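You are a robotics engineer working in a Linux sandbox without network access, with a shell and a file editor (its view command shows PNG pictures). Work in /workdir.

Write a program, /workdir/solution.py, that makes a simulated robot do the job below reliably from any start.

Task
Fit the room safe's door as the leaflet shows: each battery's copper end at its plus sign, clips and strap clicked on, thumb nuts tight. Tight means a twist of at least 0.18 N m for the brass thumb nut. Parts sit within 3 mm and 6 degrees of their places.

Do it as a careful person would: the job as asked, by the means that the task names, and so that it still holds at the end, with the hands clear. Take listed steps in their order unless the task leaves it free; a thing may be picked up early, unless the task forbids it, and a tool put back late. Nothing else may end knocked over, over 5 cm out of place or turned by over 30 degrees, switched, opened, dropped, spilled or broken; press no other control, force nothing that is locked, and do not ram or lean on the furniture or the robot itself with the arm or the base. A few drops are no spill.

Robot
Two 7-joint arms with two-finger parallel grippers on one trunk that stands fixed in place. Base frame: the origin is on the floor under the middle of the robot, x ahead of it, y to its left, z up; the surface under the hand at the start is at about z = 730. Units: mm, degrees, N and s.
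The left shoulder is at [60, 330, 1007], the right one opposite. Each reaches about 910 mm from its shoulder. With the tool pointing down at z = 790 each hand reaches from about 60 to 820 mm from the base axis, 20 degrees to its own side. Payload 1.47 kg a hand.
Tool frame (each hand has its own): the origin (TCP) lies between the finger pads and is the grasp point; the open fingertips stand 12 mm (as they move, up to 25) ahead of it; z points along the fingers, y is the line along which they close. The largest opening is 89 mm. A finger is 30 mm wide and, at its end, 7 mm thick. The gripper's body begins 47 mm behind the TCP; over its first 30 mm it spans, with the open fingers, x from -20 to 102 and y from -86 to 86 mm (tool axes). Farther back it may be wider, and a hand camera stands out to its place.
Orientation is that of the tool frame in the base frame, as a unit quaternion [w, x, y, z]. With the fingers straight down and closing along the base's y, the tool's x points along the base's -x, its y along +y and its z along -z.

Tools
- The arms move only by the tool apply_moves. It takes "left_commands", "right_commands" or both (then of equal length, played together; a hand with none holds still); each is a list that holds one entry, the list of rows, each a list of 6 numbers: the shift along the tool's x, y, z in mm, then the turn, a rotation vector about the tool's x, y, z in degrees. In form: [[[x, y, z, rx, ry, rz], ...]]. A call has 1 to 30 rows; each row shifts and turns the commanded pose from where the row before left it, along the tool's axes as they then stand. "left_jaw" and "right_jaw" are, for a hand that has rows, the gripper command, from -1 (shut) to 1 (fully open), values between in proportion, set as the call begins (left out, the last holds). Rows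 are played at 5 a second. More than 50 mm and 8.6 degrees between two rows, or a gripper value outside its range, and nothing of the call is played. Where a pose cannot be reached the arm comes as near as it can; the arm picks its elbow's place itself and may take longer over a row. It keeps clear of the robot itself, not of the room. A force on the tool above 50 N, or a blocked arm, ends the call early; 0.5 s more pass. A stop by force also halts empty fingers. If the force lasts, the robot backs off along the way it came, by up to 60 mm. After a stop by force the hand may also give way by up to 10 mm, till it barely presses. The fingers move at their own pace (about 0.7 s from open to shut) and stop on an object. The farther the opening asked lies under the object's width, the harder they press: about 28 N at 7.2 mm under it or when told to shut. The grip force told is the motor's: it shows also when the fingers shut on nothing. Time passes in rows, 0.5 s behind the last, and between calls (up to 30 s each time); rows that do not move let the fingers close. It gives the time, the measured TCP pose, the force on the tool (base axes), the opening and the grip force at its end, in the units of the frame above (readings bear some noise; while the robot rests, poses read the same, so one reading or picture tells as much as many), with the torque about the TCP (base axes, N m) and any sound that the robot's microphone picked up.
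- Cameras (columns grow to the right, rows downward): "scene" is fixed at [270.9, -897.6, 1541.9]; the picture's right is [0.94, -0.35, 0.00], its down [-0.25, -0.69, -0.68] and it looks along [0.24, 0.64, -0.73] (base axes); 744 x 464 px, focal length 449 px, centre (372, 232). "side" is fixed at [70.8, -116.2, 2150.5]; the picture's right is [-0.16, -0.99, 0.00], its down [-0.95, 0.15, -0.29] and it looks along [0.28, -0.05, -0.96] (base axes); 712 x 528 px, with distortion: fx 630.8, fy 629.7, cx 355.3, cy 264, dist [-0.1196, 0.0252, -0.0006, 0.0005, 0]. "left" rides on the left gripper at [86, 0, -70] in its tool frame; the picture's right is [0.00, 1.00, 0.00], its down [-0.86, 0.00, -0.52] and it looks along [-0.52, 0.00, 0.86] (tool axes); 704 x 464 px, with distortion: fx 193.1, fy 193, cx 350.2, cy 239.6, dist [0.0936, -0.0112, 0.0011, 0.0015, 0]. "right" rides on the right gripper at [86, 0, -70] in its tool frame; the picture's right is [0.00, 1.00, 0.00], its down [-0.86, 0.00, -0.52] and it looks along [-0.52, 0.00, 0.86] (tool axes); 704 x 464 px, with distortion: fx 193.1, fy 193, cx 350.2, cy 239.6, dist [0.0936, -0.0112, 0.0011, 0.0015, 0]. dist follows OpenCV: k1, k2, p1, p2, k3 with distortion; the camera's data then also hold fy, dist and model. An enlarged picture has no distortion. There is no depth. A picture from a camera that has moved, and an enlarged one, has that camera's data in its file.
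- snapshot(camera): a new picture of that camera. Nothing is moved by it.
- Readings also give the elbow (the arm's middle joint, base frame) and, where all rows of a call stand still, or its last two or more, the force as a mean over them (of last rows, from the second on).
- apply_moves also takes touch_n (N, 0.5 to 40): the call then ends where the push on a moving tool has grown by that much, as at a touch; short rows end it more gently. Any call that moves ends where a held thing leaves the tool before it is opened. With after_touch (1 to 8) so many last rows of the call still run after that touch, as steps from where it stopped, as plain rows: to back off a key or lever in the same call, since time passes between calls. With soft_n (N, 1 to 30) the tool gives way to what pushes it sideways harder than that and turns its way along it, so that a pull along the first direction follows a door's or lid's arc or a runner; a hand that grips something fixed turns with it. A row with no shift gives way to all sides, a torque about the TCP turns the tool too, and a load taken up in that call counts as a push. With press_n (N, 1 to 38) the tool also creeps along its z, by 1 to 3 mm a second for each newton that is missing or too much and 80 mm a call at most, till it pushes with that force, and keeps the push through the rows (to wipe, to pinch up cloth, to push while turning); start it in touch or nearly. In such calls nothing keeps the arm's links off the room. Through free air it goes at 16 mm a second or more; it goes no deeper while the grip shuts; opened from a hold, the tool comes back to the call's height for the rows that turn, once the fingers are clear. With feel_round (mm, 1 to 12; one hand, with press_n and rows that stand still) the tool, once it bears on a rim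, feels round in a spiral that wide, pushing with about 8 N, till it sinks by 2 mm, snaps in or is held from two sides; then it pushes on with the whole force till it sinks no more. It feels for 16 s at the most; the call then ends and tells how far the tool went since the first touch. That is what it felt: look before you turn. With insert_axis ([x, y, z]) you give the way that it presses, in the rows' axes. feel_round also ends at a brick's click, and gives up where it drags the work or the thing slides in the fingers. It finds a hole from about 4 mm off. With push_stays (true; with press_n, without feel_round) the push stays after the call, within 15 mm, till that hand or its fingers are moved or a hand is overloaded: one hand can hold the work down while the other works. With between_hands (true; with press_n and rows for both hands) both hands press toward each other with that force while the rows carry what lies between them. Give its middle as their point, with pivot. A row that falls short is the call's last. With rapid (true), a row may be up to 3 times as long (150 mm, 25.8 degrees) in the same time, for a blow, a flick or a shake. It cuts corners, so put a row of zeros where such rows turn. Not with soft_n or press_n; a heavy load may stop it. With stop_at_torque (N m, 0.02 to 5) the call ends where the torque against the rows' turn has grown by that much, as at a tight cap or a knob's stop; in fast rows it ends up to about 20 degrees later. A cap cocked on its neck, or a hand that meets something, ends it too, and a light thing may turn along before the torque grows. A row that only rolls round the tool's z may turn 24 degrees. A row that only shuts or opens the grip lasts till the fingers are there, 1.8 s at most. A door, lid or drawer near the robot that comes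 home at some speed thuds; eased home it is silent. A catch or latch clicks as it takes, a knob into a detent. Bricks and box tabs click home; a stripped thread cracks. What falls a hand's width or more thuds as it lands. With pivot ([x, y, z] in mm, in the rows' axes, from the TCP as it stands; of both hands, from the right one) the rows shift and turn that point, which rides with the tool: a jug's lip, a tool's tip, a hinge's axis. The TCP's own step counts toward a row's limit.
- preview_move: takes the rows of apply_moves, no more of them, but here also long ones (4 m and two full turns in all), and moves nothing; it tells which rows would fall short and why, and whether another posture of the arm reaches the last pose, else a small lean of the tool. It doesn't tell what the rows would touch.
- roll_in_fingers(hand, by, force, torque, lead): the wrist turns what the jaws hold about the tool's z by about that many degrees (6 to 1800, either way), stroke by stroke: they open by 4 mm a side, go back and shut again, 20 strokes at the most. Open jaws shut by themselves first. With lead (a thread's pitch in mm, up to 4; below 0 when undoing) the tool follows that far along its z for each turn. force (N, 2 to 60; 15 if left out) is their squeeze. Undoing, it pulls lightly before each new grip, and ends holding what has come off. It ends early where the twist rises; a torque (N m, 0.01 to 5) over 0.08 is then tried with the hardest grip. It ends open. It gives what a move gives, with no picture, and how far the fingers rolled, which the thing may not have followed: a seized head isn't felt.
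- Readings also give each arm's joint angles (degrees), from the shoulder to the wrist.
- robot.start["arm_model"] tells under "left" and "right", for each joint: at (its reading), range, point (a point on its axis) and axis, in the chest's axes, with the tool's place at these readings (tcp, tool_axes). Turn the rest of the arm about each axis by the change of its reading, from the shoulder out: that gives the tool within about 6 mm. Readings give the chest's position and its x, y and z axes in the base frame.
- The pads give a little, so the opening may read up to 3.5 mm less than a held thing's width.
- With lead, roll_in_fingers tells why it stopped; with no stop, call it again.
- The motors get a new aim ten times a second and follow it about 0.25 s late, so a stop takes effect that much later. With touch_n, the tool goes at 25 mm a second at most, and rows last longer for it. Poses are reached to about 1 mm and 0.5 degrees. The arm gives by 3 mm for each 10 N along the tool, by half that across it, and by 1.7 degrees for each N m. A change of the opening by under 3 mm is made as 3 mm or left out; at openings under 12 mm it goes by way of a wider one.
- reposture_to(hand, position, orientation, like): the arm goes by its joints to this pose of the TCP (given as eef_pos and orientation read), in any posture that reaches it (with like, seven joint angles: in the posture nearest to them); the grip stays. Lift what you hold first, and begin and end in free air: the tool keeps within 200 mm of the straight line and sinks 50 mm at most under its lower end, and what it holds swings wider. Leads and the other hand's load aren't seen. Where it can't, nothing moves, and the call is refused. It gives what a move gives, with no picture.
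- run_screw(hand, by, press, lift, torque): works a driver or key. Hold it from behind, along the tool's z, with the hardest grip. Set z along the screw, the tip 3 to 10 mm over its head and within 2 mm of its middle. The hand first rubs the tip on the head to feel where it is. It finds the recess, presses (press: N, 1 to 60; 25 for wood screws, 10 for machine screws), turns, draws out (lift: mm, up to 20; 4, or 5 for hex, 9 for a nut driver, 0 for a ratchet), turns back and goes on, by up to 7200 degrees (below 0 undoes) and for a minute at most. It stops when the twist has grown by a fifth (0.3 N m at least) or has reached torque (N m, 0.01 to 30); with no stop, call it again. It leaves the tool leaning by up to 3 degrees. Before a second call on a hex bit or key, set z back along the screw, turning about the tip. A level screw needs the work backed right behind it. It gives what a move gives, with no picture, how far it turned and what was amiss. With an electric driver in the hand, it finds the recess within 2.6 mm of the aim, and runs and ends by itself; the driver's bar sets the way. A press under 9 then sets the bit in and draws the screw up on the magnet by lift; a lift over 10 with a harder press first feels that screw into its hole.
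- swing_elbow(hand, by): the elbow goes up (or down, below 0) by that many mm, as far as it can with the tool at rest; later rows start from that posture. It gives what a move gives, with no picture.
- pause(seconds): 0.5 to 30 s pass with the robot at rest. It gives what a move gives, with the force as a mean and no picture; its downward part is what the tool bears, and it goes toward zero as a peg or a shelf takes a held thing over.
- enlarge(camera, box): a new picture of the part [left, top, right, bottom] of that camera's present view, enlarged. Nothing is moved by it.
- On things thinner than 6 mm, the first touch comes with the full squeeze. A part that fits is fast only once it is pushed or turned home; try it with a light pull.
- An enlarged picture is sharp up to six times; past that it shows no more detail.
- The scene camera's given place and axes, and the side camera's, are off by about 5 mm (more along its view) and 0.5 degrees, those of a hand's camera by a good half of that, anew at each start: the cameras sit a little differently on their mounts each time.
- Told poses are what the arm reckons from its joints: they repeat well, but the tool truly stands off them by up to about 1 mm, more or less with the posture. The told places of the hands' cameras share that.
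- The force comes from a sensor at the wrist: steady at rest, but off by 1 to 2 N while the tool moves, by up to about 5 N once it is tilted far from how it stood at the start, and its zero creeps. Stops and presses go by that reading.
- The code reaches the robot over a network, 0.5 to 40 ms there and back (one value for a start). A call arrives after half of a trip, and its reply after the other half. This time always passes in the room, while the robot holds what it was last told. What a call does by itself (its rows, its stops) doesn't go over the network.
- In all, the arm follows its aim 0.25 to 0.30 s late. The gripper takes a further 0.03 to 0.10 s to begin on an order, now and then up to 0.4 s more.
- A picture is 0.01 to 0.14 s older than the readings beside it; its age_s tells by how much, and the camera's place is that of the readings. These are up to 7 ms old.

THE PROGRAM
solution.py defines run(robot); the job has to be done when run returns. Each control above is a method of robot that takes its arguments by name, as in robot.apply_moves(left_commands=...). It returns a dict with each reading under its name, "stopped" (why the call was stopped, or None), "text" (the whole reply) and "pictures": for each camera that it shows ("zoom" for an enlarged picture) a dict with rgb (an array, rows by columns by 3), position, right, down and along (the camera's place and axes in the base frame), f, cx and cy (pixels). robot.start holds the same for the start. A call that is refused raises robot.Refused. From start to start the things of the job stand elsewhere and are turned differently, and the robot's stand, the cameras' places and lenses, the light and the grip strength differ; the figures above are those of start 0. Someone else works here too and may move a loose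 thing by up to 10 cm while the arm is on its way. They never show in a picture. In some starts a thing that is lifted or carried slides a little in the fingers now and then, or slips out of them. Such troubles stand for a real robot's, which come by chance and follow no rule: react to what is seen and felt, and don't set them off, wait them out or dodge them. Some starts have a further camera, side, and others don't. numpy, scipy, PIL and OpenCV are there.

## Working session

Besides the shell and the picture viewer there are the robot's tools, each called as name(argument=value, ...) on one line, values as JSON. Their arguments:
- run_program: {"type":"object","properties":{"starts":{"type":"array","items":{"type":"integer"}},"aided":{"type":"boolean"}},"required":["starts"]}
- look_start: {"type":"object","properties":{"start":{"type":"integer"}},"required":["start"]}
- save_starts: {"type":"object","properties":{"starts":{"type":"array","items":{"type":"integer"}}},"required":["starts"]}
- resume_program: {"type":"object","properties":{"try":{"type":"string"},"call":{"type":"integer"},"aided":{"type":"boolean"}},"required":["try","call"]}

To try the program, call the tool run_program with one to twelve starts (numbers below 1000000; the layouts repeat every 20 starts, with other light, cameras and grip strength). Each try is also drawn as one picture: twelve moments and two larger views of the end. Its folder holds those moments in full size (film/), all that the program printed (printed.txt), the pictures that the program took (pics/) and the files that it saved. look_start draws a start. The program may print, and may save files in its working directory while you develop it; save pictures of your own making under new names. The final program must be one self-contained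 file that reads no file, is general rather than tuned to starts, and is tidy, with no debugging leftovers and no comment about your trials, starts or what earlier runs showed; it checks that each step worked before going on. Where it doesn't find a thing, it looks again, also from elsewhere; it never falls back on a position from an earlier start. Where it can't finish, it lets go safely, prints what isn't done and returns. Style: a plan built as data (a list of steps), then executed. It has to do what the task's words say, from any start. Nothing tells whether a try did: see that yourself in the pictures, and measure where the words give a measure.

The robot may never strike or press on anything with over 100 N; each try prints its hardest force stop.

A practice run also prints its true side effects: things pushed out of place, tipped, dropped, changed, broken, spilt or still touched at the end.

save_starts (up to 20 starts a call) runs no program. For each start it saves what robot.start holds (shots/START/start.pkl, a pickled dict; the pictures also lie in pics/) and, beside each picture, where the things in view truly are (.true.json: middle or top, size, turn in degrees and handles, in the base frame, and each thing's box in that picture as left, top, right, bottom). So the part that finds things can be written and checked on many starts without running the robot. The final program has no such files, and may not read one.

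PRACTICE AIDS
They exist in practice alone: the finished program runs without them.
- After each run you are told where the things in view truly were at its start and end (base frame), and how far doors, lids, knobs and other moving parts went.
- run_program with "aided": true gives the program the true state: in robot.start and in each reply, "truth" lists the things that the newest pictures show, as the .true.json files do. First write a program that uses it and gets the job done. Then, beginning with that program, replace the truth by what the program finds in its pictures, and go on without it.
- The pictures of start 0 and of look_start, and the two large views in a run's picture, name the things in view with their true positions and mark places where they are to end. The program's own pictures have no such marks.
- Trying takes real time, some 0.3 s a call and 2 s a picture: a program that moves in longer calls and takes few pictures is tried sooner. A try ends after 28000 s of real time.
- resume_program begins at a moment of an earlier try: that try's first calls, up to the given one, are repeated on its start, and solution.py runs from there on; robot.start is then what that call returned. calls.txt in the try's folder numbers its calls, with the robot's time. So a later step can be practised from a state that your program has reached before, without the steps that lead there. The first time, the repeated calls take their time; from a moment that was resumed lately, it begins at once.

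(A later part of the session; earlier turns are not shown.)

```bash
cd /workdir && cat src/e_arm.py src/f_bench.py; cat t7.py
```

```text
# ---------------------------------------------------------------- arms

class Trouble(Exception):
    """A step went otherwise than planned."""


class DoorMoved(Trouble):
    """The door has to be found anew."""


class Lost(Trouble):
    """A search of the whole table was in vain."""


def lens_pose(eye, yaw, pitch):
    """The tool pose whose camera, at eye, has its clear view pitched so far from straight down."""
    tool = hand_pose((0, 0, 0), yaw, lean_toward(yaw, pitch + 12))
    return shifted(tool, np.array(eye) - carry(tool, CAMERA_IN_TOOL[:3, 3]))


class Arm:
    """One arm with its gripper and its camera."""

    CLEAR_VIEW = (174, 50, 526, 282)

    def __init__(self, robot, name):
        self.robot, self.name = robot, name
        self.reading = robot.start
        chest = pose(robot.start["chest position"])
        chest[:3, :3] = np.array(robot.start["chest axes"]).T
        self.chain = Chain(robot.start["arm_model"][name], chest)
        self.lens = robot.start["pictures"][name]
        self.mount, self.calibrated = np.eye(4), False
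        self.tables = []  # The table's colour in each wide view.
        self.aim = self.measured()
        outward = np.sign(self.chain.shoulder[1])
        self.berth = hand_pose(self.chain.shoulder + (300, 150 * outward, 80), 25 * outward)
        self.load = None  # What it holds, posed in the tool's frame.
        self.grip = 0.0
        self.heard = ""

    @property
    def parked(self):
        return np.linalg.norm(self.aim[:3, 3] - self.berth[:3, 3]) < 10

    @property
    def holding(self):
        return self.read("width") > max(self.grip - 4.5, 0.8)

    @property
    def wound(self):
        """Whether the forearm has rolled over, though the tool points down."""
        return slant(-self.aim[:3, 2]) < 15 and abs(self.read("joint angles")[4]) > 85

    def read(self, key):
        return self.reading[f"{self.name}_{key}"]

    def measured(self):
        w, x, y, z = self.read("orientation")
        tool = pose(self.read("eef_pos"))
        tool[:3, :3] = Rotation.from_quat([x, y, z, w]).as_matrix()
        return tool

    def reaches(self, tool, wrist_bend=-90.0):
        """Whether the arm reaches a pose, with its wrist bent down by at least so much."""
        joints = self.chain.solve(tool) if abs(self.chain.wrist_turn(tool)) < 160 else None
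        return joints is not None and joints[5] > wrist_bend

    def crosses(self, tools):
        """Whether the wrist would come near the other arm in its berth."""
        wrist = tools[..., :3, 3] - tools[..., :3, 2] * self.chain.hand
        shoulder, berth = (point * (1, -1, 1) for point in (self.chain.shoulder, self.berth[:3, 3]))
        inward = unit(np.cross(UP, berth - shoulder)) * np.sign(self.chain.shoulder[1])
        return (wrist - shoulder) @ inward < 200

    def call(self, control, **arguments):
        """Use a control that moves the arm; returns why it stopped early, or None."""
        try:
            self.reading = getattr(self.robot, control)(**arguments)
        except self.robot.Refused as refusal:
            self.aim = self.measured()
            raise Trouble(f"{control} was refused ({refusal})") from refusal
        self.heard += "".join(line for line in self.reading["text"].splitlines() if "heard" in line)
        if self.reading["stopped"] or control != "apply_moves":
            self.aim = self.measured()
        return self.reading["stopped"]

    def between(self, start, goal, step=48.0):
        """Poses along a straight way, turning the way that the wrist's range allows."""
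        (yaw, lean), (last_yaw, last_lean) = yaw_and_lean(start), yaw_and_lean(goal)
        lean, last_lean = turn(-UP * yaw) @ lean, turn(-UP * last_yaw) @ last_lean
        twist = (wrap(self.chain.azimuth(goal) - self.chain.azimuth(start))
                 + self.chain.wrist_turn(goal) - self.chain.wrist_turn(start))
        twist = wrap(twist) if abs(wrap(twist)) < 15 else twist
        count = math.ceil(max(np.linalg.norm(goal[:3, 3] - start[:3, 3]) / step,
                              (abs(twist) + np.linalg.norm(last_lean - lean)) / 8.4, 1))
        return [flat(*(start[:3, 3] * (1 - t) + goal[:3, 3] * t), yaw + twist * t)
                @ hand_pose((0, 0, 0), 0, lean * (1 - t) + last_lean * t)
                for t in np.arange(1, count + 1) / count]

    def play(self, poses, width=None, **options):
        """Go through poses, a row each; returns why the arm stopped short, or None."""
        changes = [inverse(here) @ there for here, there in zip([self.aim, *poses], poses)]
        rows = [[*change[:3, 3].tolist(), *turn_of(change).tolist()] for change in changes]
        if width is not None:
            options[f"{self.name}_jaw"] = float(np.clip(width / 44.5 - 1, -1, 1))
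        self.aim = poses[-1]
        for first in range(0, len(rows), 30):
            if self.call("apply_moves", **{f"{self.name}_commands": [rows[first:first + 30]]}, **options):
                return self.reading["stopped"]
        return None

    def move(self, *goals, step=48.0, **options):
        """Go through poses in straight lines; returns why the arm stopped short, or None."""
        return self.play([tool for start, goal in zip([self.aim, *goals], goals)
                          for tool in self.between(start, goal, step)], **options)

    def go(self, *goals, **options):
        """Move through free air, make sure of having got there, and learn from what is missing."""
        for way in (goals, goals[-1:]):
            stopped = self.move(*way, **options)
            miss = inverse(self.aim) @ self.measured()
            shift, angle = np.linalg.norm(miss[:3, 3]), np.linalg.norm(turn_of(miss))
            if shift > 2 and np.linalg.norm(self.read("contact_force")) > 8:
                raise Trouble(f"the {self.name} hand has met something")
            share = 1.0 if shift > 2 or angle > 1 else 0.4
            self.aim = self.aim @ pose(miss[:3, 3] * share, turn_of(miss) * share)
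            if stopped:
                break
            if shift < 5 and angle < 3:
                return
            note("  missed", miss[:3, 3], turn_of(miss), self.reading["text"].replace("\n", " | "))  #dev
        if not stopped:
            self.unwind()
        raise Trouble(f"the {self.name} arm didn't get there ({stopped or 'out of reach'})")

    def roll(self, angle):
        """Turn about the tool's own z."""
        count = math.ceil(abs(angle) / 20) or 1
        self.play([self.aim @ flat(0, 0, 0, angle * (k + 1) / count) for k in range(count)])

    def set_width(self, width):
        self.play([self.aim], width=width)

    def reposture(self, goal):
        """Go to a pose in free air by the joints, with the elbow up."""
        x, y, z, w = Rotation.from_matrix(goal[:3, :3]).as_quat().tolist()
        self.call("reposture_to", hand=self.name, position=goal[:3, 3].tolist(),
                  orientation=[w, x, y, z], like=self.chain.solve(goal).tolist())

    def unwind(self):
        """Get out of an awkward posture: elbow up, hand up, and to the berth by the joints."""
        note("  unwind", self.read("joint angles"), self.read("elbow"), self.read("eef_pos"))  #dev
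        with suppress(Trouble):
            self.call("swing_elbow", hand=self.name, by=300.0)
        for _ in range(5):
            if self.aim[2, 3] < TABLE + 170:
                self.move(raised(self.aim, TABLE + 190 - self.aim[2, 3]), step=12)
                self.aim = self.measured()
        try:
            self.reposture(self.berth)
        except Trouble:
            self.move(self.berth)
            self.reposture(self.berth)

    def lift_elbow(self):
        """Bring the elbow back up if it has drifted aside."""
        joints = self.chain.solve(self.aim)
        if joints is not None:
            elbow = self.chain.forward(joints)[1][3]
            if np.linalg.norm(elbow - self.read("elbow")) > 90 and elbow[2] > self.read("elbow")[2] + 10:
                before = self.read("elbow"), self.read("joint angles")  #dev
                self.call("swing_elbow", hand=self.name, by=float(elbow[2] - self.read("elbow")[2]))
                note("  elbow", before, elbow, self.read("elbow"), self.read("joint angles"))  #dev

    def look(self, box=CLEAR_VIEW):
        data = self.robot.enlarge(camera=self.name, box=[int(side) for side in box])["pictures"]["zoom"]
        if box is self.CLEAR_VIEW or not self.tables:
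            self.tables.append(table_colour(data["rgb"]))
        hand = fingers(round(self.read("width")))
        picture = Picture(data, self.mount, [hand], np.median(self.tables, axis=0))
        keep(picture, data, self)  #dev
        return picture

    def look_at(self, points, margin):
        """An enlarged picture of some points and of so many mm round them."""
        lens, local = self.lens, carry(inverse(self.measured() @ CAMERA_IN_TOOL @ self.mount), points)
        matrix = np.array([[lens["f"], 0, lens["cx"]], [0, lens["fy"], lens["cy"]], [0, 0, 1]])
        local[:, 2] = np.maximum(local[:, 2], np.linalg.norm(local[:, :2], axis=1) / 1.7)
        pixels = cv2.projectPoints(local, np.zeros(3), np.zeros(3), matrix, np.array(lens["dist"]))[0][:, 0]
        pad, size = margin * lens["f"] / local[:, 2].mean(), np.array(lens["rgb"].shape[1::-1])
        low, high = pixels.min(0) - pad, pixels.max(0) + pad
        half = size * np.clip(((high - low) / size).max(), 1 / 5, 1) / 2
        middle = np.clip((low + high) / 2, half, size - half)
        return self.look([*(middle - half), *(middle + half)])

    def calibrate(self):
        """Learn how the camera sits on its mount, from where it sees its own fingers."""
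        offsets = []
        for width, box in ((30, (280, 250, 420, 342)), (60, (255, 245, 445, 370))):
            self.set_width(width)
            picture = self.look(box)
            picture.screens = []
            frame, score = fit(finger_outline(self.read("width")), picture.tool, [picture],
                               (7, 7, 8, 0.3, 0.3, 0.3), pivot=picture.tool @ pose((0, 0, 15)))
            if score < 0.7:
                return
            offset = inverse(frame) @ picture.tool
            offsets.append(np.r_[offset[:3, 3], turn_of(offset)])
        mean = np.mean(offsets, axis=0)
        self.mount = inverse(CAMERA_IN_TOOL) @ pose(mean[:3], mean[3:]) @ CAMERA_IN_TOOL
        self.calibrated = True


# ---------------------------------------------------------------- the table

def footprint(thing):
    return cv2.convexHull(carry(thing.frame, thing.kind.rough.hull)[:, :2].astype(np.float32))


def overlap(first, second):
    """Whether the core of either thing lies in the other's footprint."""
    def enters(thing, outline):
        rim = carry(thing.frame, thing.kind.rough.hull)[::5, :2]
        core = 0.6 * rim + 0.4 * rim.mean(0)
        return np.mean([cv2.pointPolygonTest(outline, p, False) > 0 for p in core.tolist()]) > 0.2

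    return enters(first, footprint(second)) or enters(second, footprint(first))


def differs(first, second, gap):
    """Whether two poses of a kind of thing fill different room, by more than a gap."""
    hull = carry(inverse(first.frame) @ second.frame, second.kind.rough.hull)
    return first.kind.rough.distances(hull).max() > gap


def distinct(things, count):
    """So many of the best of some guesses at one thing, no two of them alike."""
    chosen = []
    for thing in sorted(things, key=lambda thing: -thing.score):
        if len(chosen) < count and all(differs(thing, other, 3) for other in chosen):
            chosen.append(thing)
    return chosen


def look_alikes(thing):
    """Poses, turned from a thing's by right angles, for which it may be mistaken."""
    kind = thing.kind
    extent = np.ptp(kind.rough.hull, axis=0)
    turned = [Thing(kind, thing.frame @ turned_about(kind.rough.centroid, rotation.as_rotvec(degrees=True), np.eye(4)))
              for rotation in Rotation.create_group("O")
              if np.abs(np.abs(rotation.apply(extent)) - extent).max() < 14]
    return [guess.frame for guess in distinct(turned, 12)]


def jolted(thing, jolts):
    """Poses round a thing's, none of whose points is much more than 10 mm off."""
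    kind = thing.kind
    radii = np.linalg.norm(np.cross((kind.rough.hull - kind.middle)[:, None], np.eye(3)), axis=2).max(0)
    return [thing.frame @ shifted(turned_about(kind.middle, jolt[3:] * 600 / radii, np.eye(4)), jolt[:3] * 6)
            for jolt in jolts]


def at_rest(thing):
    """The turn that lays a thing in one of its resting poses, in a list if it is a small one."""
    ups = [thing.frame[:3, :3] @ rest[2, :3] for rest in thing.kind.rests]
    return [righting(up) for up in ups if slant(up) < 5]


def settled(kind, frame, up=UP):
    """The pose in which a thing comes to lie on the table from this one, with some direction up."""
    hull = carry(frame, kind.rough.hull)
    foot = hull[hull[:, 2] < hull[:, 2].min() + 0.5].mean(0)
    frame = turned_about(foot, righting(frame[:3, :3] @ up), frame)
    return raised(frame, TABLE - lowest(kind.rough, frame))


def stands(kind, frame):
    """Whether a thing in this pose stands upright on the table."""
    return slant(frame[:3, 2]) < 1 and lowest(kind.rough, frame) < TABLE + 0.5


def plausibility(thing, others):
    """1 if a thing lies on the table or on others, less if it hangs in the air, 0 inside a part."""
    shape, frame = thing.solid
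    low, parts = lowest(shape, frame) - TABLE, [solid for solid in others if solid[0] is not DOOR.shape]
    core = carry(frame, np.vstack(list(shape.paints.values())))
    if (collides(shape, frame, parts, -4)
            or any(other.contains(carry(inverse(there), core), -1.5) for other, there in parts)):
        return 0.0
    if low > -3 and collides(shape, frame, others, 3):
        return 1.0
    return float(np.interp(abs(low), (1.5, 3.5), (1.0, 0.5))) if at_rest(thing) else 0.5


class Bench:
    """What is known of the things on the table."""

    def __init__(self, wanted):
        self.wanted = wanted
        self.door = self.leaflet = self.rack = None
        self.loose = []
        self.fitted = {}  # By the steps that fitted them.
        self.ground = np.zeros((0, 1, 2), np.float32)

    def fixtures(self):
        return [thing for thing in (self.door, self.leaflet, self.rack) if thing]

    def solids(self, but=None):
        things = [*self.fixtures(), *self.loose, *self.fitted.values()]
        return [thing.solid for thing in things if thing is not but]

    def near(self, point, radius, but=None):
        """The solids that may matter within a radius of a point."""
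        return [(shape, frame) for shape, frame in self.solids(but)
                if shape.contains(carry(inverse(frame), [point]), radius)]

    def lacking(self):
        return self.wanted - Counter(thing.kind for thing in [*self.loose, *self.fitted.values()])

    def move_door(self, frame):
        change = frame @ inverse(self.door.frame)
        for thing in [self.door, *self.fitted.values()]:
            thing.frame = change @ thing.frame

    def find_fixtures(self, pictures):
        """Find the door, and the leaflet that faces the robot from behind it."""
        doors = [thing for picture in pictures for thing in Overhead(picture, 4).recognise(DOOR, count=2)]
        for door in distinct(doors, 1):
            if door.score > 0.4:
                self.door = self.door or door
                self.move_door(door.frame)
        leaflets = [thing for picture in pictures
                    for thing in Overhead(picture, 4).recognise(LEAFLET, count=3, yaws=(-40, 40))
                    if self.door and thing.frame[0, 3] > self.door.frame[0, 3]
                    and len(picture.contour(*thing.solid)[0]) > 150]
        for leaflet in distinct(leaflets, 1):
            if leaflet.score > (0.9 * self.leaflet.score if self.leaflet else 0.4):
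                self.leaflet = leaflet

    def review(self, pictures):
        """Forget the loose parts that the pictures show to be gone from their places."""
        for thing in list(self.loose):
            others = self.near(thing.middle, 150, thing)
            scores = [Overhead(picture, 2, others).judge(thing, 5, 6).score
                      for picture in pictures if picture.shows(thing, others) > 0.9]
            if scores and max(scores) < 0.3:
                note("  gone", thing.kind.name, thing.middle, scores)  #dev
                self.loose.remove(thing)

    def find_parts(self, pictures, fallen=False, but=None):
        """Add what the pictures show of the parts that are lacking, and of the rack."""
        lacking, found = self.lacking() + Counter({RACK: self.rack is None}), []
        del lacking[but]
        screens = [thing.solid for thing in (self.door, self.leaflet) if thing]
        for picture in pictures:
            overhead = Overhead(picture, 2, screens)
            for kind in lacking:
                for rest in kind.rests if fallen else kind.rests[:1]:
                    found += [(thing, picture) for thing in overhead.recognise(kind, rest)]
        for thing, picture in sorted(found, key=lambda pair: (pair[0].kind is not RACK, -pair[0].score)):
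            if thing.score < 0.3 or lacking[thing.kind] < 1:
                continue
            under = [other for other in self.fixtures() + self.loose if overlap(thing, other)]
            if under == [self.rack] and thing.kind is BATTERY:
                sight = picture.camera[:3, 3] - thing.frame[:3, 3]
                thing.frame = shifted(thing.frame, sight * (TABLE + 6 - thing.frame[2, 3]) / sight[2])
            elif under:
                continue
            lacking[thing.kind] -= 1
            if thing.kind is RACK:
                self.rack = thing
            else:
                self.loose.append(thing)
            self.ground = cv2.convexHull(np.vstack([self.ground, footprint(thing)]))

    def identify(self, kind, pictures, point, radius, rounds):
        """The likeliest poses, at different places, of a part that may lie any way up near a point."""
        others = self.near(point, radius + 150)
        for picture, (shape, frame) in product(pictures, others):
            if shape is kind.rough:
                picture.ignore(shape, frame)
        overheads = [Overhead(picture, 1.5, others, point, radius + 15) for picture in pictures]

        def weigh(frame, leeway=(6, 6, 6, 16, 16, 12)):
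            thing = Thing(kind, frame)
            for share in (1, 0.3):
                thing.refit(pictures, np.array(leeway) * share, others)
            if not thing.perched and at_rest(thing):
                thing.frame = turned_about(thing.middle, at_rest(thing)[0], thing.frame)
            scores = [overhead.judge(thing, 1.5, 1).score for overhead in overheads]
            # Of two guesses that fit alike, the one that accounts for more edges is better.
            shown, usual = (sum(picture.contour(kind.shape, *how)[2].sum() for picture in pictures)
                            for how in ((thing.frame, others), (settled(kind, thing.frame),)))
            thing.score = (np.mean(np.sqrt(scores)) ** 2 * (shown / max(usual, 1)) ** 0.6
                           * plausibility(thing, others))
            return thing

        levels = (0, 5.5, 14, 22, 30) if self.near(point, radius + kind.size) else (0,)
        seeds = [thing for overhead, rest, level in product(overheads, kind.rests, levels)
                 for thing in overhead.search(kind, raised(rest, level), 2)]
        found = [weigh(seed.frame, leeway) for seed in distinct(seeds, 12)
                 for leeway in ((5, 5, 1 + 4 * seed.perched, 0.5, 0.5, 12), (6, 6, 6, 16, 16, 12))]
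        for n in range(rounds):
            found += [weigh(frame) for thing in distinct(found, 2 - n) for frame in look_alikes(thing)]
            found += [weigh(frame) for thing in distinct(found, 3)
                      for frame in jolted(thing, SCATTER[1 + 7 * n:8 + 7 * n])]
            found += [weigh(thing.frame, (2, 2, 2, 10, 10, 10)) for thing in distinct(found, 3)]
        best = distinct(found, 1)
        best += distinct([thing for thing in found if np.linalg.norm(thing.middle - best[0].middle) > 20], 1)
        note("  identify", kind.name, [(round(float(t.score), 2), t.middle.round(), round(t.tilt)) for t in distinct(found, 3)])  #dev
        return [thing for thing in best if thing.score > 0.27]

    def free_spots(self, radius, but=None):
        """Places on the table, among the things seen there, with that much room round them."""
        outlines = [footprint(thing) for thing in self.fixtures() + self.loose if thing is not but]
        low, high = self.ground.min(0)[0], self.ground.max(0)[0]
        return [(x, y) for x in np.arange(low[0], high[0], 20.0) for y in np.arange(low[1], high[1], 20.0)
                if cv2.pointPolygonTest(self.ground, (x, y), True) > 0.6 * radius
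                and all(cv2.pointPolygonTest(outline, (x, y), True) < -radius for outline in outlines)]
from dev import *
import time
class R: pass
def make(i,things,fitted=()):
    r=R(); r.start=ld(f'shots/{i%20}/start.pkl'); f=Fitter(r,PLAN); B=f.bench
    for n,F in things:
        t=Thing(KN[n],F)
        if n=='door': B.door=t
        elif n=='leaflet': B.leaflet=t
        else:
            if n=='battery rack': B.rack=t
            else: B.loose.append(t)
            B.ground=cv2.convexHull(np.vstack([B.ground,footprint(t)]))
    for n,F in fitted:
        s=[s for s in PLAN if s.name==n][0]; B.fitted[s]=Thing(s.kind,F)
    f.plus={33:0,11:180,-11:0,-33:180}; return f
def shuffle(f,seed):
    r=np.random.default_rng(seed); B=f.bench; f.plus={k:180*int(r.integers(2)) for k in f.plus}
    for t in B.loose:
        if t.frame[2,3]>733: continue
        for _ in range(200):
            F=flat(*(t.frame[:2,3]+r.uniform(-70,70,2)),730,r.uniform(0,360))
            if not collides(t.kind.rough,F,B.solids(t),10) and max(a.chain.slack(hand_pose(F[:3,3]+UP*30,0)) for a in f.arms)>-30 and F[0,3]>230: t.frame=F; break
if __name__=='__main__':
  Bs=ld('tmp/benches.pkl')
  for i in map(int,sys.argv[1:]) if sys.argv[1:] else range(20):
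    f=make(i,Bs[i%20]); B=f.bench
    if i>=100: shuffle(f,i)
    P=f.planner; out=[]; t0=time.time()
    for a in f.arms: a.aim=a.berth
    def goto(a,T):
        try: w=P.route(a,T); a.aim=T; return '' if len(w)<=3 else '~'
        except Trouble: a.aim=T; return '!ROUTE'
    def do(m):
        r=goto(m.arm,P.cruising(backed(m.part.frame@m.hold.tool,28))); m.arm.aim=m.part.frame@m.hold.tool; m.arm.load=Thing(m.part.kind,inverse(m.hold.tool))
        r+=goto(m.arm,m.goal@m.hold.tool); m.arm.load=None; m.part.frame=m.goal
        return '%s%d/%d/%d%s'%(m.arm.name[0],m.cost,m.hold.lean,m.play,r)
    for s in PLAN:
        seat=raised(B.door.frame@f.seat_of(s),s.stand); parts=sorted((p for p in B.loose if p.kind is s.kind),key=lambda p:apart(p.frame,seat)); txt=s.kind.name.split()[-1]+':'; lean=LEAN_TO_FINISH[s.finish]; t=time.time()
        m=P.choose(parts,seat,lean)
        if not m: out.append(txt+'NOFERRY%s%s'%(parts[0].middle[:2].round(),(inverse(B.leaflet.frame)@parts[0].frame)[:2,3].round())); B.loose.remove(parts[0]); continue
        for _ in range(3):
          if m and not m.to_seat:
            txt+='['+do(m)+'%s]'%(' SHORT%.0f'%m.hold.release.cost if m.hold.release.cost>1 else ''); p=m.part; p.frame=settled(p.kind,p.frame,m.hold.release.up); m=P.choose(parts,seat,lean)
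        if not m or not m.to_seat: out.append(txt+'NODIRECT'); B.loose.remove(p); continue
        txt+=do(m)
        if s.finish=='screw' and not all(P.clears_leaflet(seat@flat(0,0,0,a)@m.hold.tool,40,8) for a in range(0,360,15)): txt+='!SWEEP'
        if time.time()-t>4: txt+='(%.0fs)'%(time.time()-t)
        out.append(txt); B.loose.remove(m.part); m.part.frame=raised(m.goal,-s.stand); B.fitted[s]=m.part
    print(i,'%.0fs'%(time.time()-t0),' '.join(out),flush=True)
```

```bash
cd /workdir && cat x_dev.py x_drop.py; cat src/b_shapes.py | sed -n 1,200p; grep -A12 "STEP first locking" runs/022_start61/printed.txt | cut -c1-220 | head -40
```

```text
import pickle, traceback, time
LOG=[]; NPIC=[0]
np.set_printoptions(precision=2,suppress=True,linewidth=200,legacy='1.25')
import builtins
def print(*w,end='\n'):
    with open('notes.txt','a') as f: builtins.print(*w,end=end,file=f)
    if len(w)==1 and isinstance(w[0],str) and w[0].startswith(('Not done','The safe','Traceback')): builtins.print(*w)
def note(*w): print(*w)
def record(tag,pictures,kind,frame,radius=0):
    B=FITTER[0].bench
    LOG.append(dict(tag=tag,n=pictures[0].n,ns=[p.n for p in pictures],kind=kind.name,frame=frame.copy(),radius=radius,things=[(t.kind.name,t.frame.copy()) for t in B.fixtures()+B.loose],fitted=[(s.name,t.frame.copy()) for s,t in B.fitted.items()]))
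    pickle.dump(LOG,open('log.pkl','wb'))
def keep(p,data,self):
    NPIC[0]+=1; p.n=NPIC[0]; p.w=self.read('width')
    d={k:v for k,v in data.items() if k!='rgb'}; d.update(mount=self.mount,width=p.w,hand=self.name,aim=self.aim,table=p.table,jpg=cv2.imencode('.png',data['rgb'])[1]); pickle.dump(d,open(f'p{p.n}.pkl','wb'))
    print('  [p%d]'%p.n,end='')
FITTER=[]
_init=Fitter.__init__
def init(self,*a): _init(self,*a); FITTER[:]=[self]
Fitter.__init__=init
_run=run
def run(robot):
    try: _run(robot)
    except Exception: print(traceback.format_exc())
    import resource; print('MEM',resource.getrusage(resource.RUSAGE_SELF).ru_maxrss//1024,'MB cpu',round(time.process_time()))

import random
RNG=random.Random(); DROPPED=Counter(); TRUTH=[[]]
PDROP,PDOOR=0.5,0.4
_gbw=Planner.go_by_way
def gbw(self,arm,goal,**o):
    f=FITTER[0]; step=[s for s in f.plan if s not in f.bench.fitted][:1]
    if arm.load and step and not DROPPED[step[0]]:
        DROPPED[step[0]]=1
        if RNG.random()<PDROP:
            way=self.route(arm,goal); poses=[t for a,b in zip([arm.aim,*way],way) for t in arm.between(a,b,36)]
            k=len(poses)-1 if RNG.random()<PDOOR else RNG.randrange(0,len(poses))
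            if k: arm.play(poses[:k])
            print('DROP',arm.load.kind.name,'at',(inverse(f.bench.door.frame)@arm.aim@arm.load.frame)[:3,3])
            arm.play(poses[k:k+2],width=arm.grip+5); arm.set_width(arm.grip-10)
            raise Trouble('practice drop')
    _gbw(self,arm,goal,**o)
Planner.go_by_way=gbw
_find=Lookout.find
def find(self,kind,point):
    try: part=_find(self,kind,point); print('FOUND',kind.name,round(part.score,2),part.middle,'tilt',round(part.tilt),'door',(inverse(self.bench.door.frame)@pose(part.middle))[:3,3]); return part
    finally:
        nm={'clip':'guide clip','motor':'worm motor','battery':'double-a battery'}.get(kind.name,kind.name)
        t=FITTER[0].arms[0].robot.enlarge(camera='scene',box=[0,0,744,464]).get('truth') or []
        if isinstance(t,dict): t=t.get('things',[])
        print('TRUE',[(x['centre'],x.get('size')) for x in t if x['name']==nm])
Lookout.find=find
_work=Fitter.work
def work(self):
    RNG.seed(int(sum(self.arms[0].read('eef_pos'))*10+self.arms[0].lens['f']*100))
    while True:
        left=_work(self)
        if not left: return left
        print('GIVE UP',left[0].name)
        try:
            for a in self.arms: self.free_hand(a)
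        except Trouble as t: print(t)
        self.bench.fitted[left[0]]=Thing(left[0].kind,flat(3000,0,0)); self.last_seen=None
        self.bench.wanted[left[0].kind]-=0
        try:
            for a in self.arms: self.planner.park(a)
        except Trouble as t: print(t)
Fitter.work=work


# ---------------------------------------------------------------- shapes

def rectangle(centre, size):
    return np.array(centre) + np.array([(-1, -1), (1, -1), (1, 1), (-1, 1)]) * np.array(size) / 2


class Shape:
    """A rigid thing as a union of convex solids, with sample points along its edges.

    An edge sample holds: the core point of the rounded edge, its tangent, the normals of the
    two faces that meet there, the rounding radius and a weight.
    """

    def __init__(self, step):
        self.step = step
        self.solids = []
        self.edges = np.zeros((0, 14))
        self.paints = {}
        self.hull = np.zeros((0, 3))

    def _edge(self, points, tangent, first, second, radius, weight=1.0):
        columns = [np.broadcast_to(c, points.shape) for c in (points, tangent, first, second)]
        rest = np.broadcast_to([radius, weight], (len(points), 2))
        self.edges = np.vstack([self.edges, np.hstack(columns + [rest])])

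    def _along(self, start, end):
        count = max(1, round(np.linalg.norm(end - start) / self.step))
        return start + np.outer((np.arange(count) + 0.5) / count, end - start)

    def _round(self, radius, least=12):
        count = max(least, round(2 * math.pi * radius / self.step))
        angles = np.arange(count) * 2 * math.pi / count
        return np.c_[np.cos(angles), np.sin(angles), 0 * angles]

    def _solid(self, corners, low, high, frame):
        """Add a convex prism; returns the outward normals of its sides."""
        normals = unit(np.cross(np.roll(corners, -1, 0) - corners, UP))
        faces = np.vstack([normals, UP, -UP]) @ frame[:3, :3].T
        offsets = np.r_[(normals * corners).sum(1), high, -low] + faces @ frame[:3, 3]
        self.solids.append(np.c_[faces, offsets])
        gap = max(self.step, 4)
        levels = np.linspace(low, high, 2 + int((high - low) / gap))
        rim = np.vstack([np.linspace(a, b, 2 + int(np.linalg.norm(b - a) / gap))[1:]
                         for a, b in zip(corners, np.roll(corners, -1, 0))])
        self.hull = np.vstack([self.hull] + [carry(frame, rim + UP * z) for z in levels])
        return normals

    def prism(self, corners, low, high, bevel=0.0, frame=np.eye(4), weight=1.0, foot=True):
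        """An upright convex prism; its corners run counter-clockwise."""
        corners = np.c_[np.array(corners, float), np.zeros(len(corners))]
        normals = self._solid(corners, low, high, frame)
        before = np.roll(normals, 1, 0)
        core = corners - bevel * (normals + before) / (1 + (normals * before).sum(1))[:, None]
        bottom, top = UP * (low + bevel), UP * (high - bevel)
        rotation = frame[:3, :3]
        for here, there, normal, last in zip(core, np.roll(core, -1, 0), normals, before):
            runs = [(here + top, there + top, UP), (here + bottom, here + top, last)]
            if foot:
                runs.append((here + bottom, there + bottom, -UP))
            for start, end, other in runs if weight else ():
                if np.linalg.norm(end - start) > 0.6 * self.step:
                    self._edge(carry(frame, self._along(start, end)), rotation @ unit(end - start),
                               rotation @ normal, rotation @ other, bevel, weight)
        return self

    def box(self, centre, size, low, high, **style):
        return self.prism(rectangle(centre, size), low, high, **style)

    def rod(self, centre, radius, low, high, bevel=0.0, frame=np.eye(4), weight=1.0, foot=True):
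        """An upright cylinder."""
        centre, rotation = np.array([*centre, 0.0]), frame[:3, :3]
        facets = np.array([bearing(angle) for angle in range(0, 360, 30)])
        self._solid(centre + facets * radius, low, high, frame)
        if not weight:
            return self
        out = self._round(radius)
        for level, face in [(high - bevel, UP), (low + bevel, -UP)][:1 + foot]:
            self._edge(carry(frame, centre + out * (radius - bevel) + UP * level),
                       np.cross(UP, out) @ rotation.T, out @ rotation.T, rotation @ face,
                       bevel, weight)
        axis = carry(frame, self._along(centre + UP * (low + bevel), centre + UP * (high - bevel)))
        for sense in (1, -1):
            self._edge(axis, sense * rotation[:, 2], 0, 0, radius, weight)
        return self

    def circle(self, centre, radius, level, weight=1.0):
        """A hole's rim or a painted circle on a top face."""
        out = self._round(radius, 20)
        self._edge(np.array([*centre, level]) + out * radius, np.cross(UP, out), UP, UP, 0, weight)
        return self

    def line(self, start, end, normal=UP, weight=1.0):
        start, end = np.array(start, float), np.array(end, float)
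        self._edge(self._along(start, end), unit(end - start), normal, normal, 0, weight)
        return self

    def outline(self, corners, level, weight=1.0, frame=np.eye(4)):
        """A closed line on a top face."""
        corners = carry(frame, np.c_[np.array(corners, float), np.full(len(corners), level)])
        for start, end in zip(corners, np.roll(corners, -1, 0)):
            self.line(start, end, frame[:3, 2], weight)
        return self

    def band(self, radius, level, frame):
        """A painted line round a cylinder."""
        out = self._round(radius)
        normal = out @ frame[:3, :3].T
        self._edge(carry(frame, out * radius + UP * level), np.cross(UP, out) @ frame[:3, :3].T,
                   normal, normal, 0)
        return self

    def paint(self, name, xs, ys, *levels):
        """Spots on or just under the surface that show a known colour."""
        spots = np.array(list(product(xs, ys, levels)), float)
        self.paints[name] = np.vstack([self.paints.get(name, spots[:0]), spots])
        return self

    def contour(self, eye):
        """The edge samples that an eye sees, all in the shape's frame: point, tangent, weight."""
        core, tangent, first, second = (self.edges[:, i:i + 3] for i in (0, 3, 6, 9))
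        radius, weight = self.edges[:, 12:13], self.edges[:, 13]
        view = unit(eye - core)
        sees = np.c_[(first * view).sum(1), (second * view).sum(1)]
        middle, side = unit(first + second), unit(np.cross(tangent, view))
        curved, crease = ~middle.any(1), sees.min(1) > 0.05
        grazing = np.where(radius[:, 0] > 1.3, 0.05, 0.15)
        side[(side * middle).sum(1) < 0] *= -1
        points = core + np.where(crease[:, None], middle, side) * radius
        weight = weight * np.where(crease, np.clip(1.3 - radius[:, 0], 0, 1), 1)
        keep = (curved | (sees.max(1) > grazing)) & (weight > 0)
        keep[keep] = ~self.hides((points + 0.42 * radius * middle + 1.5 * view)[keep], eye, -0.1)
        return points[keep], tangent[keep], weight[keep]

    def top_view(self, rest, count):
        """So many of the level edge samples that show from above in a resting pose."""
        points, tangent, weight = self.contour(carry(inverse(rest), UP * 1e5))
        total = np.cumsum(weight * (np.abs(tangent @ rest[2, :3]) < 0.9))
        chosen = np.searchsorted(total, (np.arange(count) + 0.5) / count * total[-1])
        return carry(rest, points[chosen]), tangent[chosen] @ rest[:3, :3].T

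    def hides(self, points, eye, margin):
        """Which points lie in or behind the solids, grown by margin; all in the shape's frame."""
        hidden = np.zeros(len(points), bool)
        for planes in self.solids:
            outside = points @ planes[:, :3].T - planes[:, 3] - margin
            at_eye = planes[:, :3] @ eye - planes[:, 3] - margin
            with np.errstate(divide="ignore", invalid="ignore"):
                crossing = outside / (outside - at_eye)
            enter = np.where(outside > 0, crossing, 0).max(1)
            leave = np.where(at_eye > 0, crossing, 1).min(1)
            hidden |= (enter < leave) & ~((outside > 0) & (at_eye > 0)).any(1)
        return hidden

    @cached_property
    def corners(self):
        """The corners of the box round it, the lowest first and the highest last."""
        return np.array(list(product(*zip(self.hull.min(0), self.hull.max(0)))))

    def contains(self, points, gap):
        """Whether any of some points, in the shape's frame, lies within about gap of it."""
        points = points[((points > self.corners[0] - gap) & (points < self.corners[-1] + gap)).all(1)]
        return len(points) > 0 and any((points @ planes[:, :3].T - planes[:, 3]).max(1).min() < gap
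                                       for planes in self.solids)

    def distances(self, points):
        """About how far some points, in the shape's frame, lie outside it."""
        return np.min([(points @ planes[:, :3].T - planes[:, 3]).max(1) for planes in self.solids], axis=0)

    @cached_property
    def centroid(self):
        low, high = self.corners[[0, -1]]
        points = low + (np.indices((24, 24, 24)).reshape(3, -1).T + 0.5) / 24 * (high - low)
        return points[self.distances(points) < 0].mean(0)


def collides(shape, frame, obstacles, gap):
    """Whether a shape at a pose comes within gap of any of a list of (shape, frame)."""
    for other, there in obstacles:
        between = inverse(there) @ frame
        box = carry(between, shape.corners)
        if (box.min(0) < other.corners[-1] + gap).all() and (box.max(0) > other.corners[0] - gap).all():
            if (other.contains(carry(between, shape.hull), gap)
                    or shape.contains(carry(inverse(between), other.hull), gap)):
                return True
    return False


def lowest(shape, frame):
    return float((shape.hull @ frame[2, :3]).min() + frame[2, 3])
STEP first locking bar 8.8
  [p1]  [p2]  [p3]  [p4]  [p5]  [p6]  [p7]  [p8]  [p9]  [p10]survey [('door', array([ 438., -167.]), 0.69), ('leaflet', array([ 757., -220.]), 0.76), ('battery rack', array([526.,  52.]), 0.72), ('strap', array([503., 15
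  [p11]  door 0.8 [ 2.27  0.27 -0.23] [-0.02  0.01  0.1 ] 729.49
  plus {33: 0.9396864235548701, 11: -0.872320562325525, -11: 0.8777353015703437, -33: -0.84921937992195}
 direct right 18 0 14 0.7 [ 319.66 -221.25  738.64] 0.0 pick 0.0 put 0.0
  [p12]  see locking bar 0.68 [-0.49  1.1  -0.1 ] [-0.01 -0.   -0.15]
  grip 18 14 18.0 21.1 [-0.7, 0.1, 0.2] [-24.3, 8.6, 26.3, 148.7, -9.1, 23.9, 3.9]
  [p13]  held 0.66 moved [-0.48  0.05  0.04] [0.   0.09 0.39]
  [p14]  load 0.59 0.61 0.63 0 [0. 0. 0.] [ 0.  0. -0.] 18.0
  door 0.8 [ 0.35 -0.41 -0.11] [ 0.    0.04 -0.01] 729.53
  line 28.5
  [p15]  load 0.58 0.6 0.61 0 [ 0. -0.  0.] [-0. -0. -0.] 18.0
  door 0.76 [0.12 0.16 0.17] [-0.03  0.06 -0.02] 729.58
```

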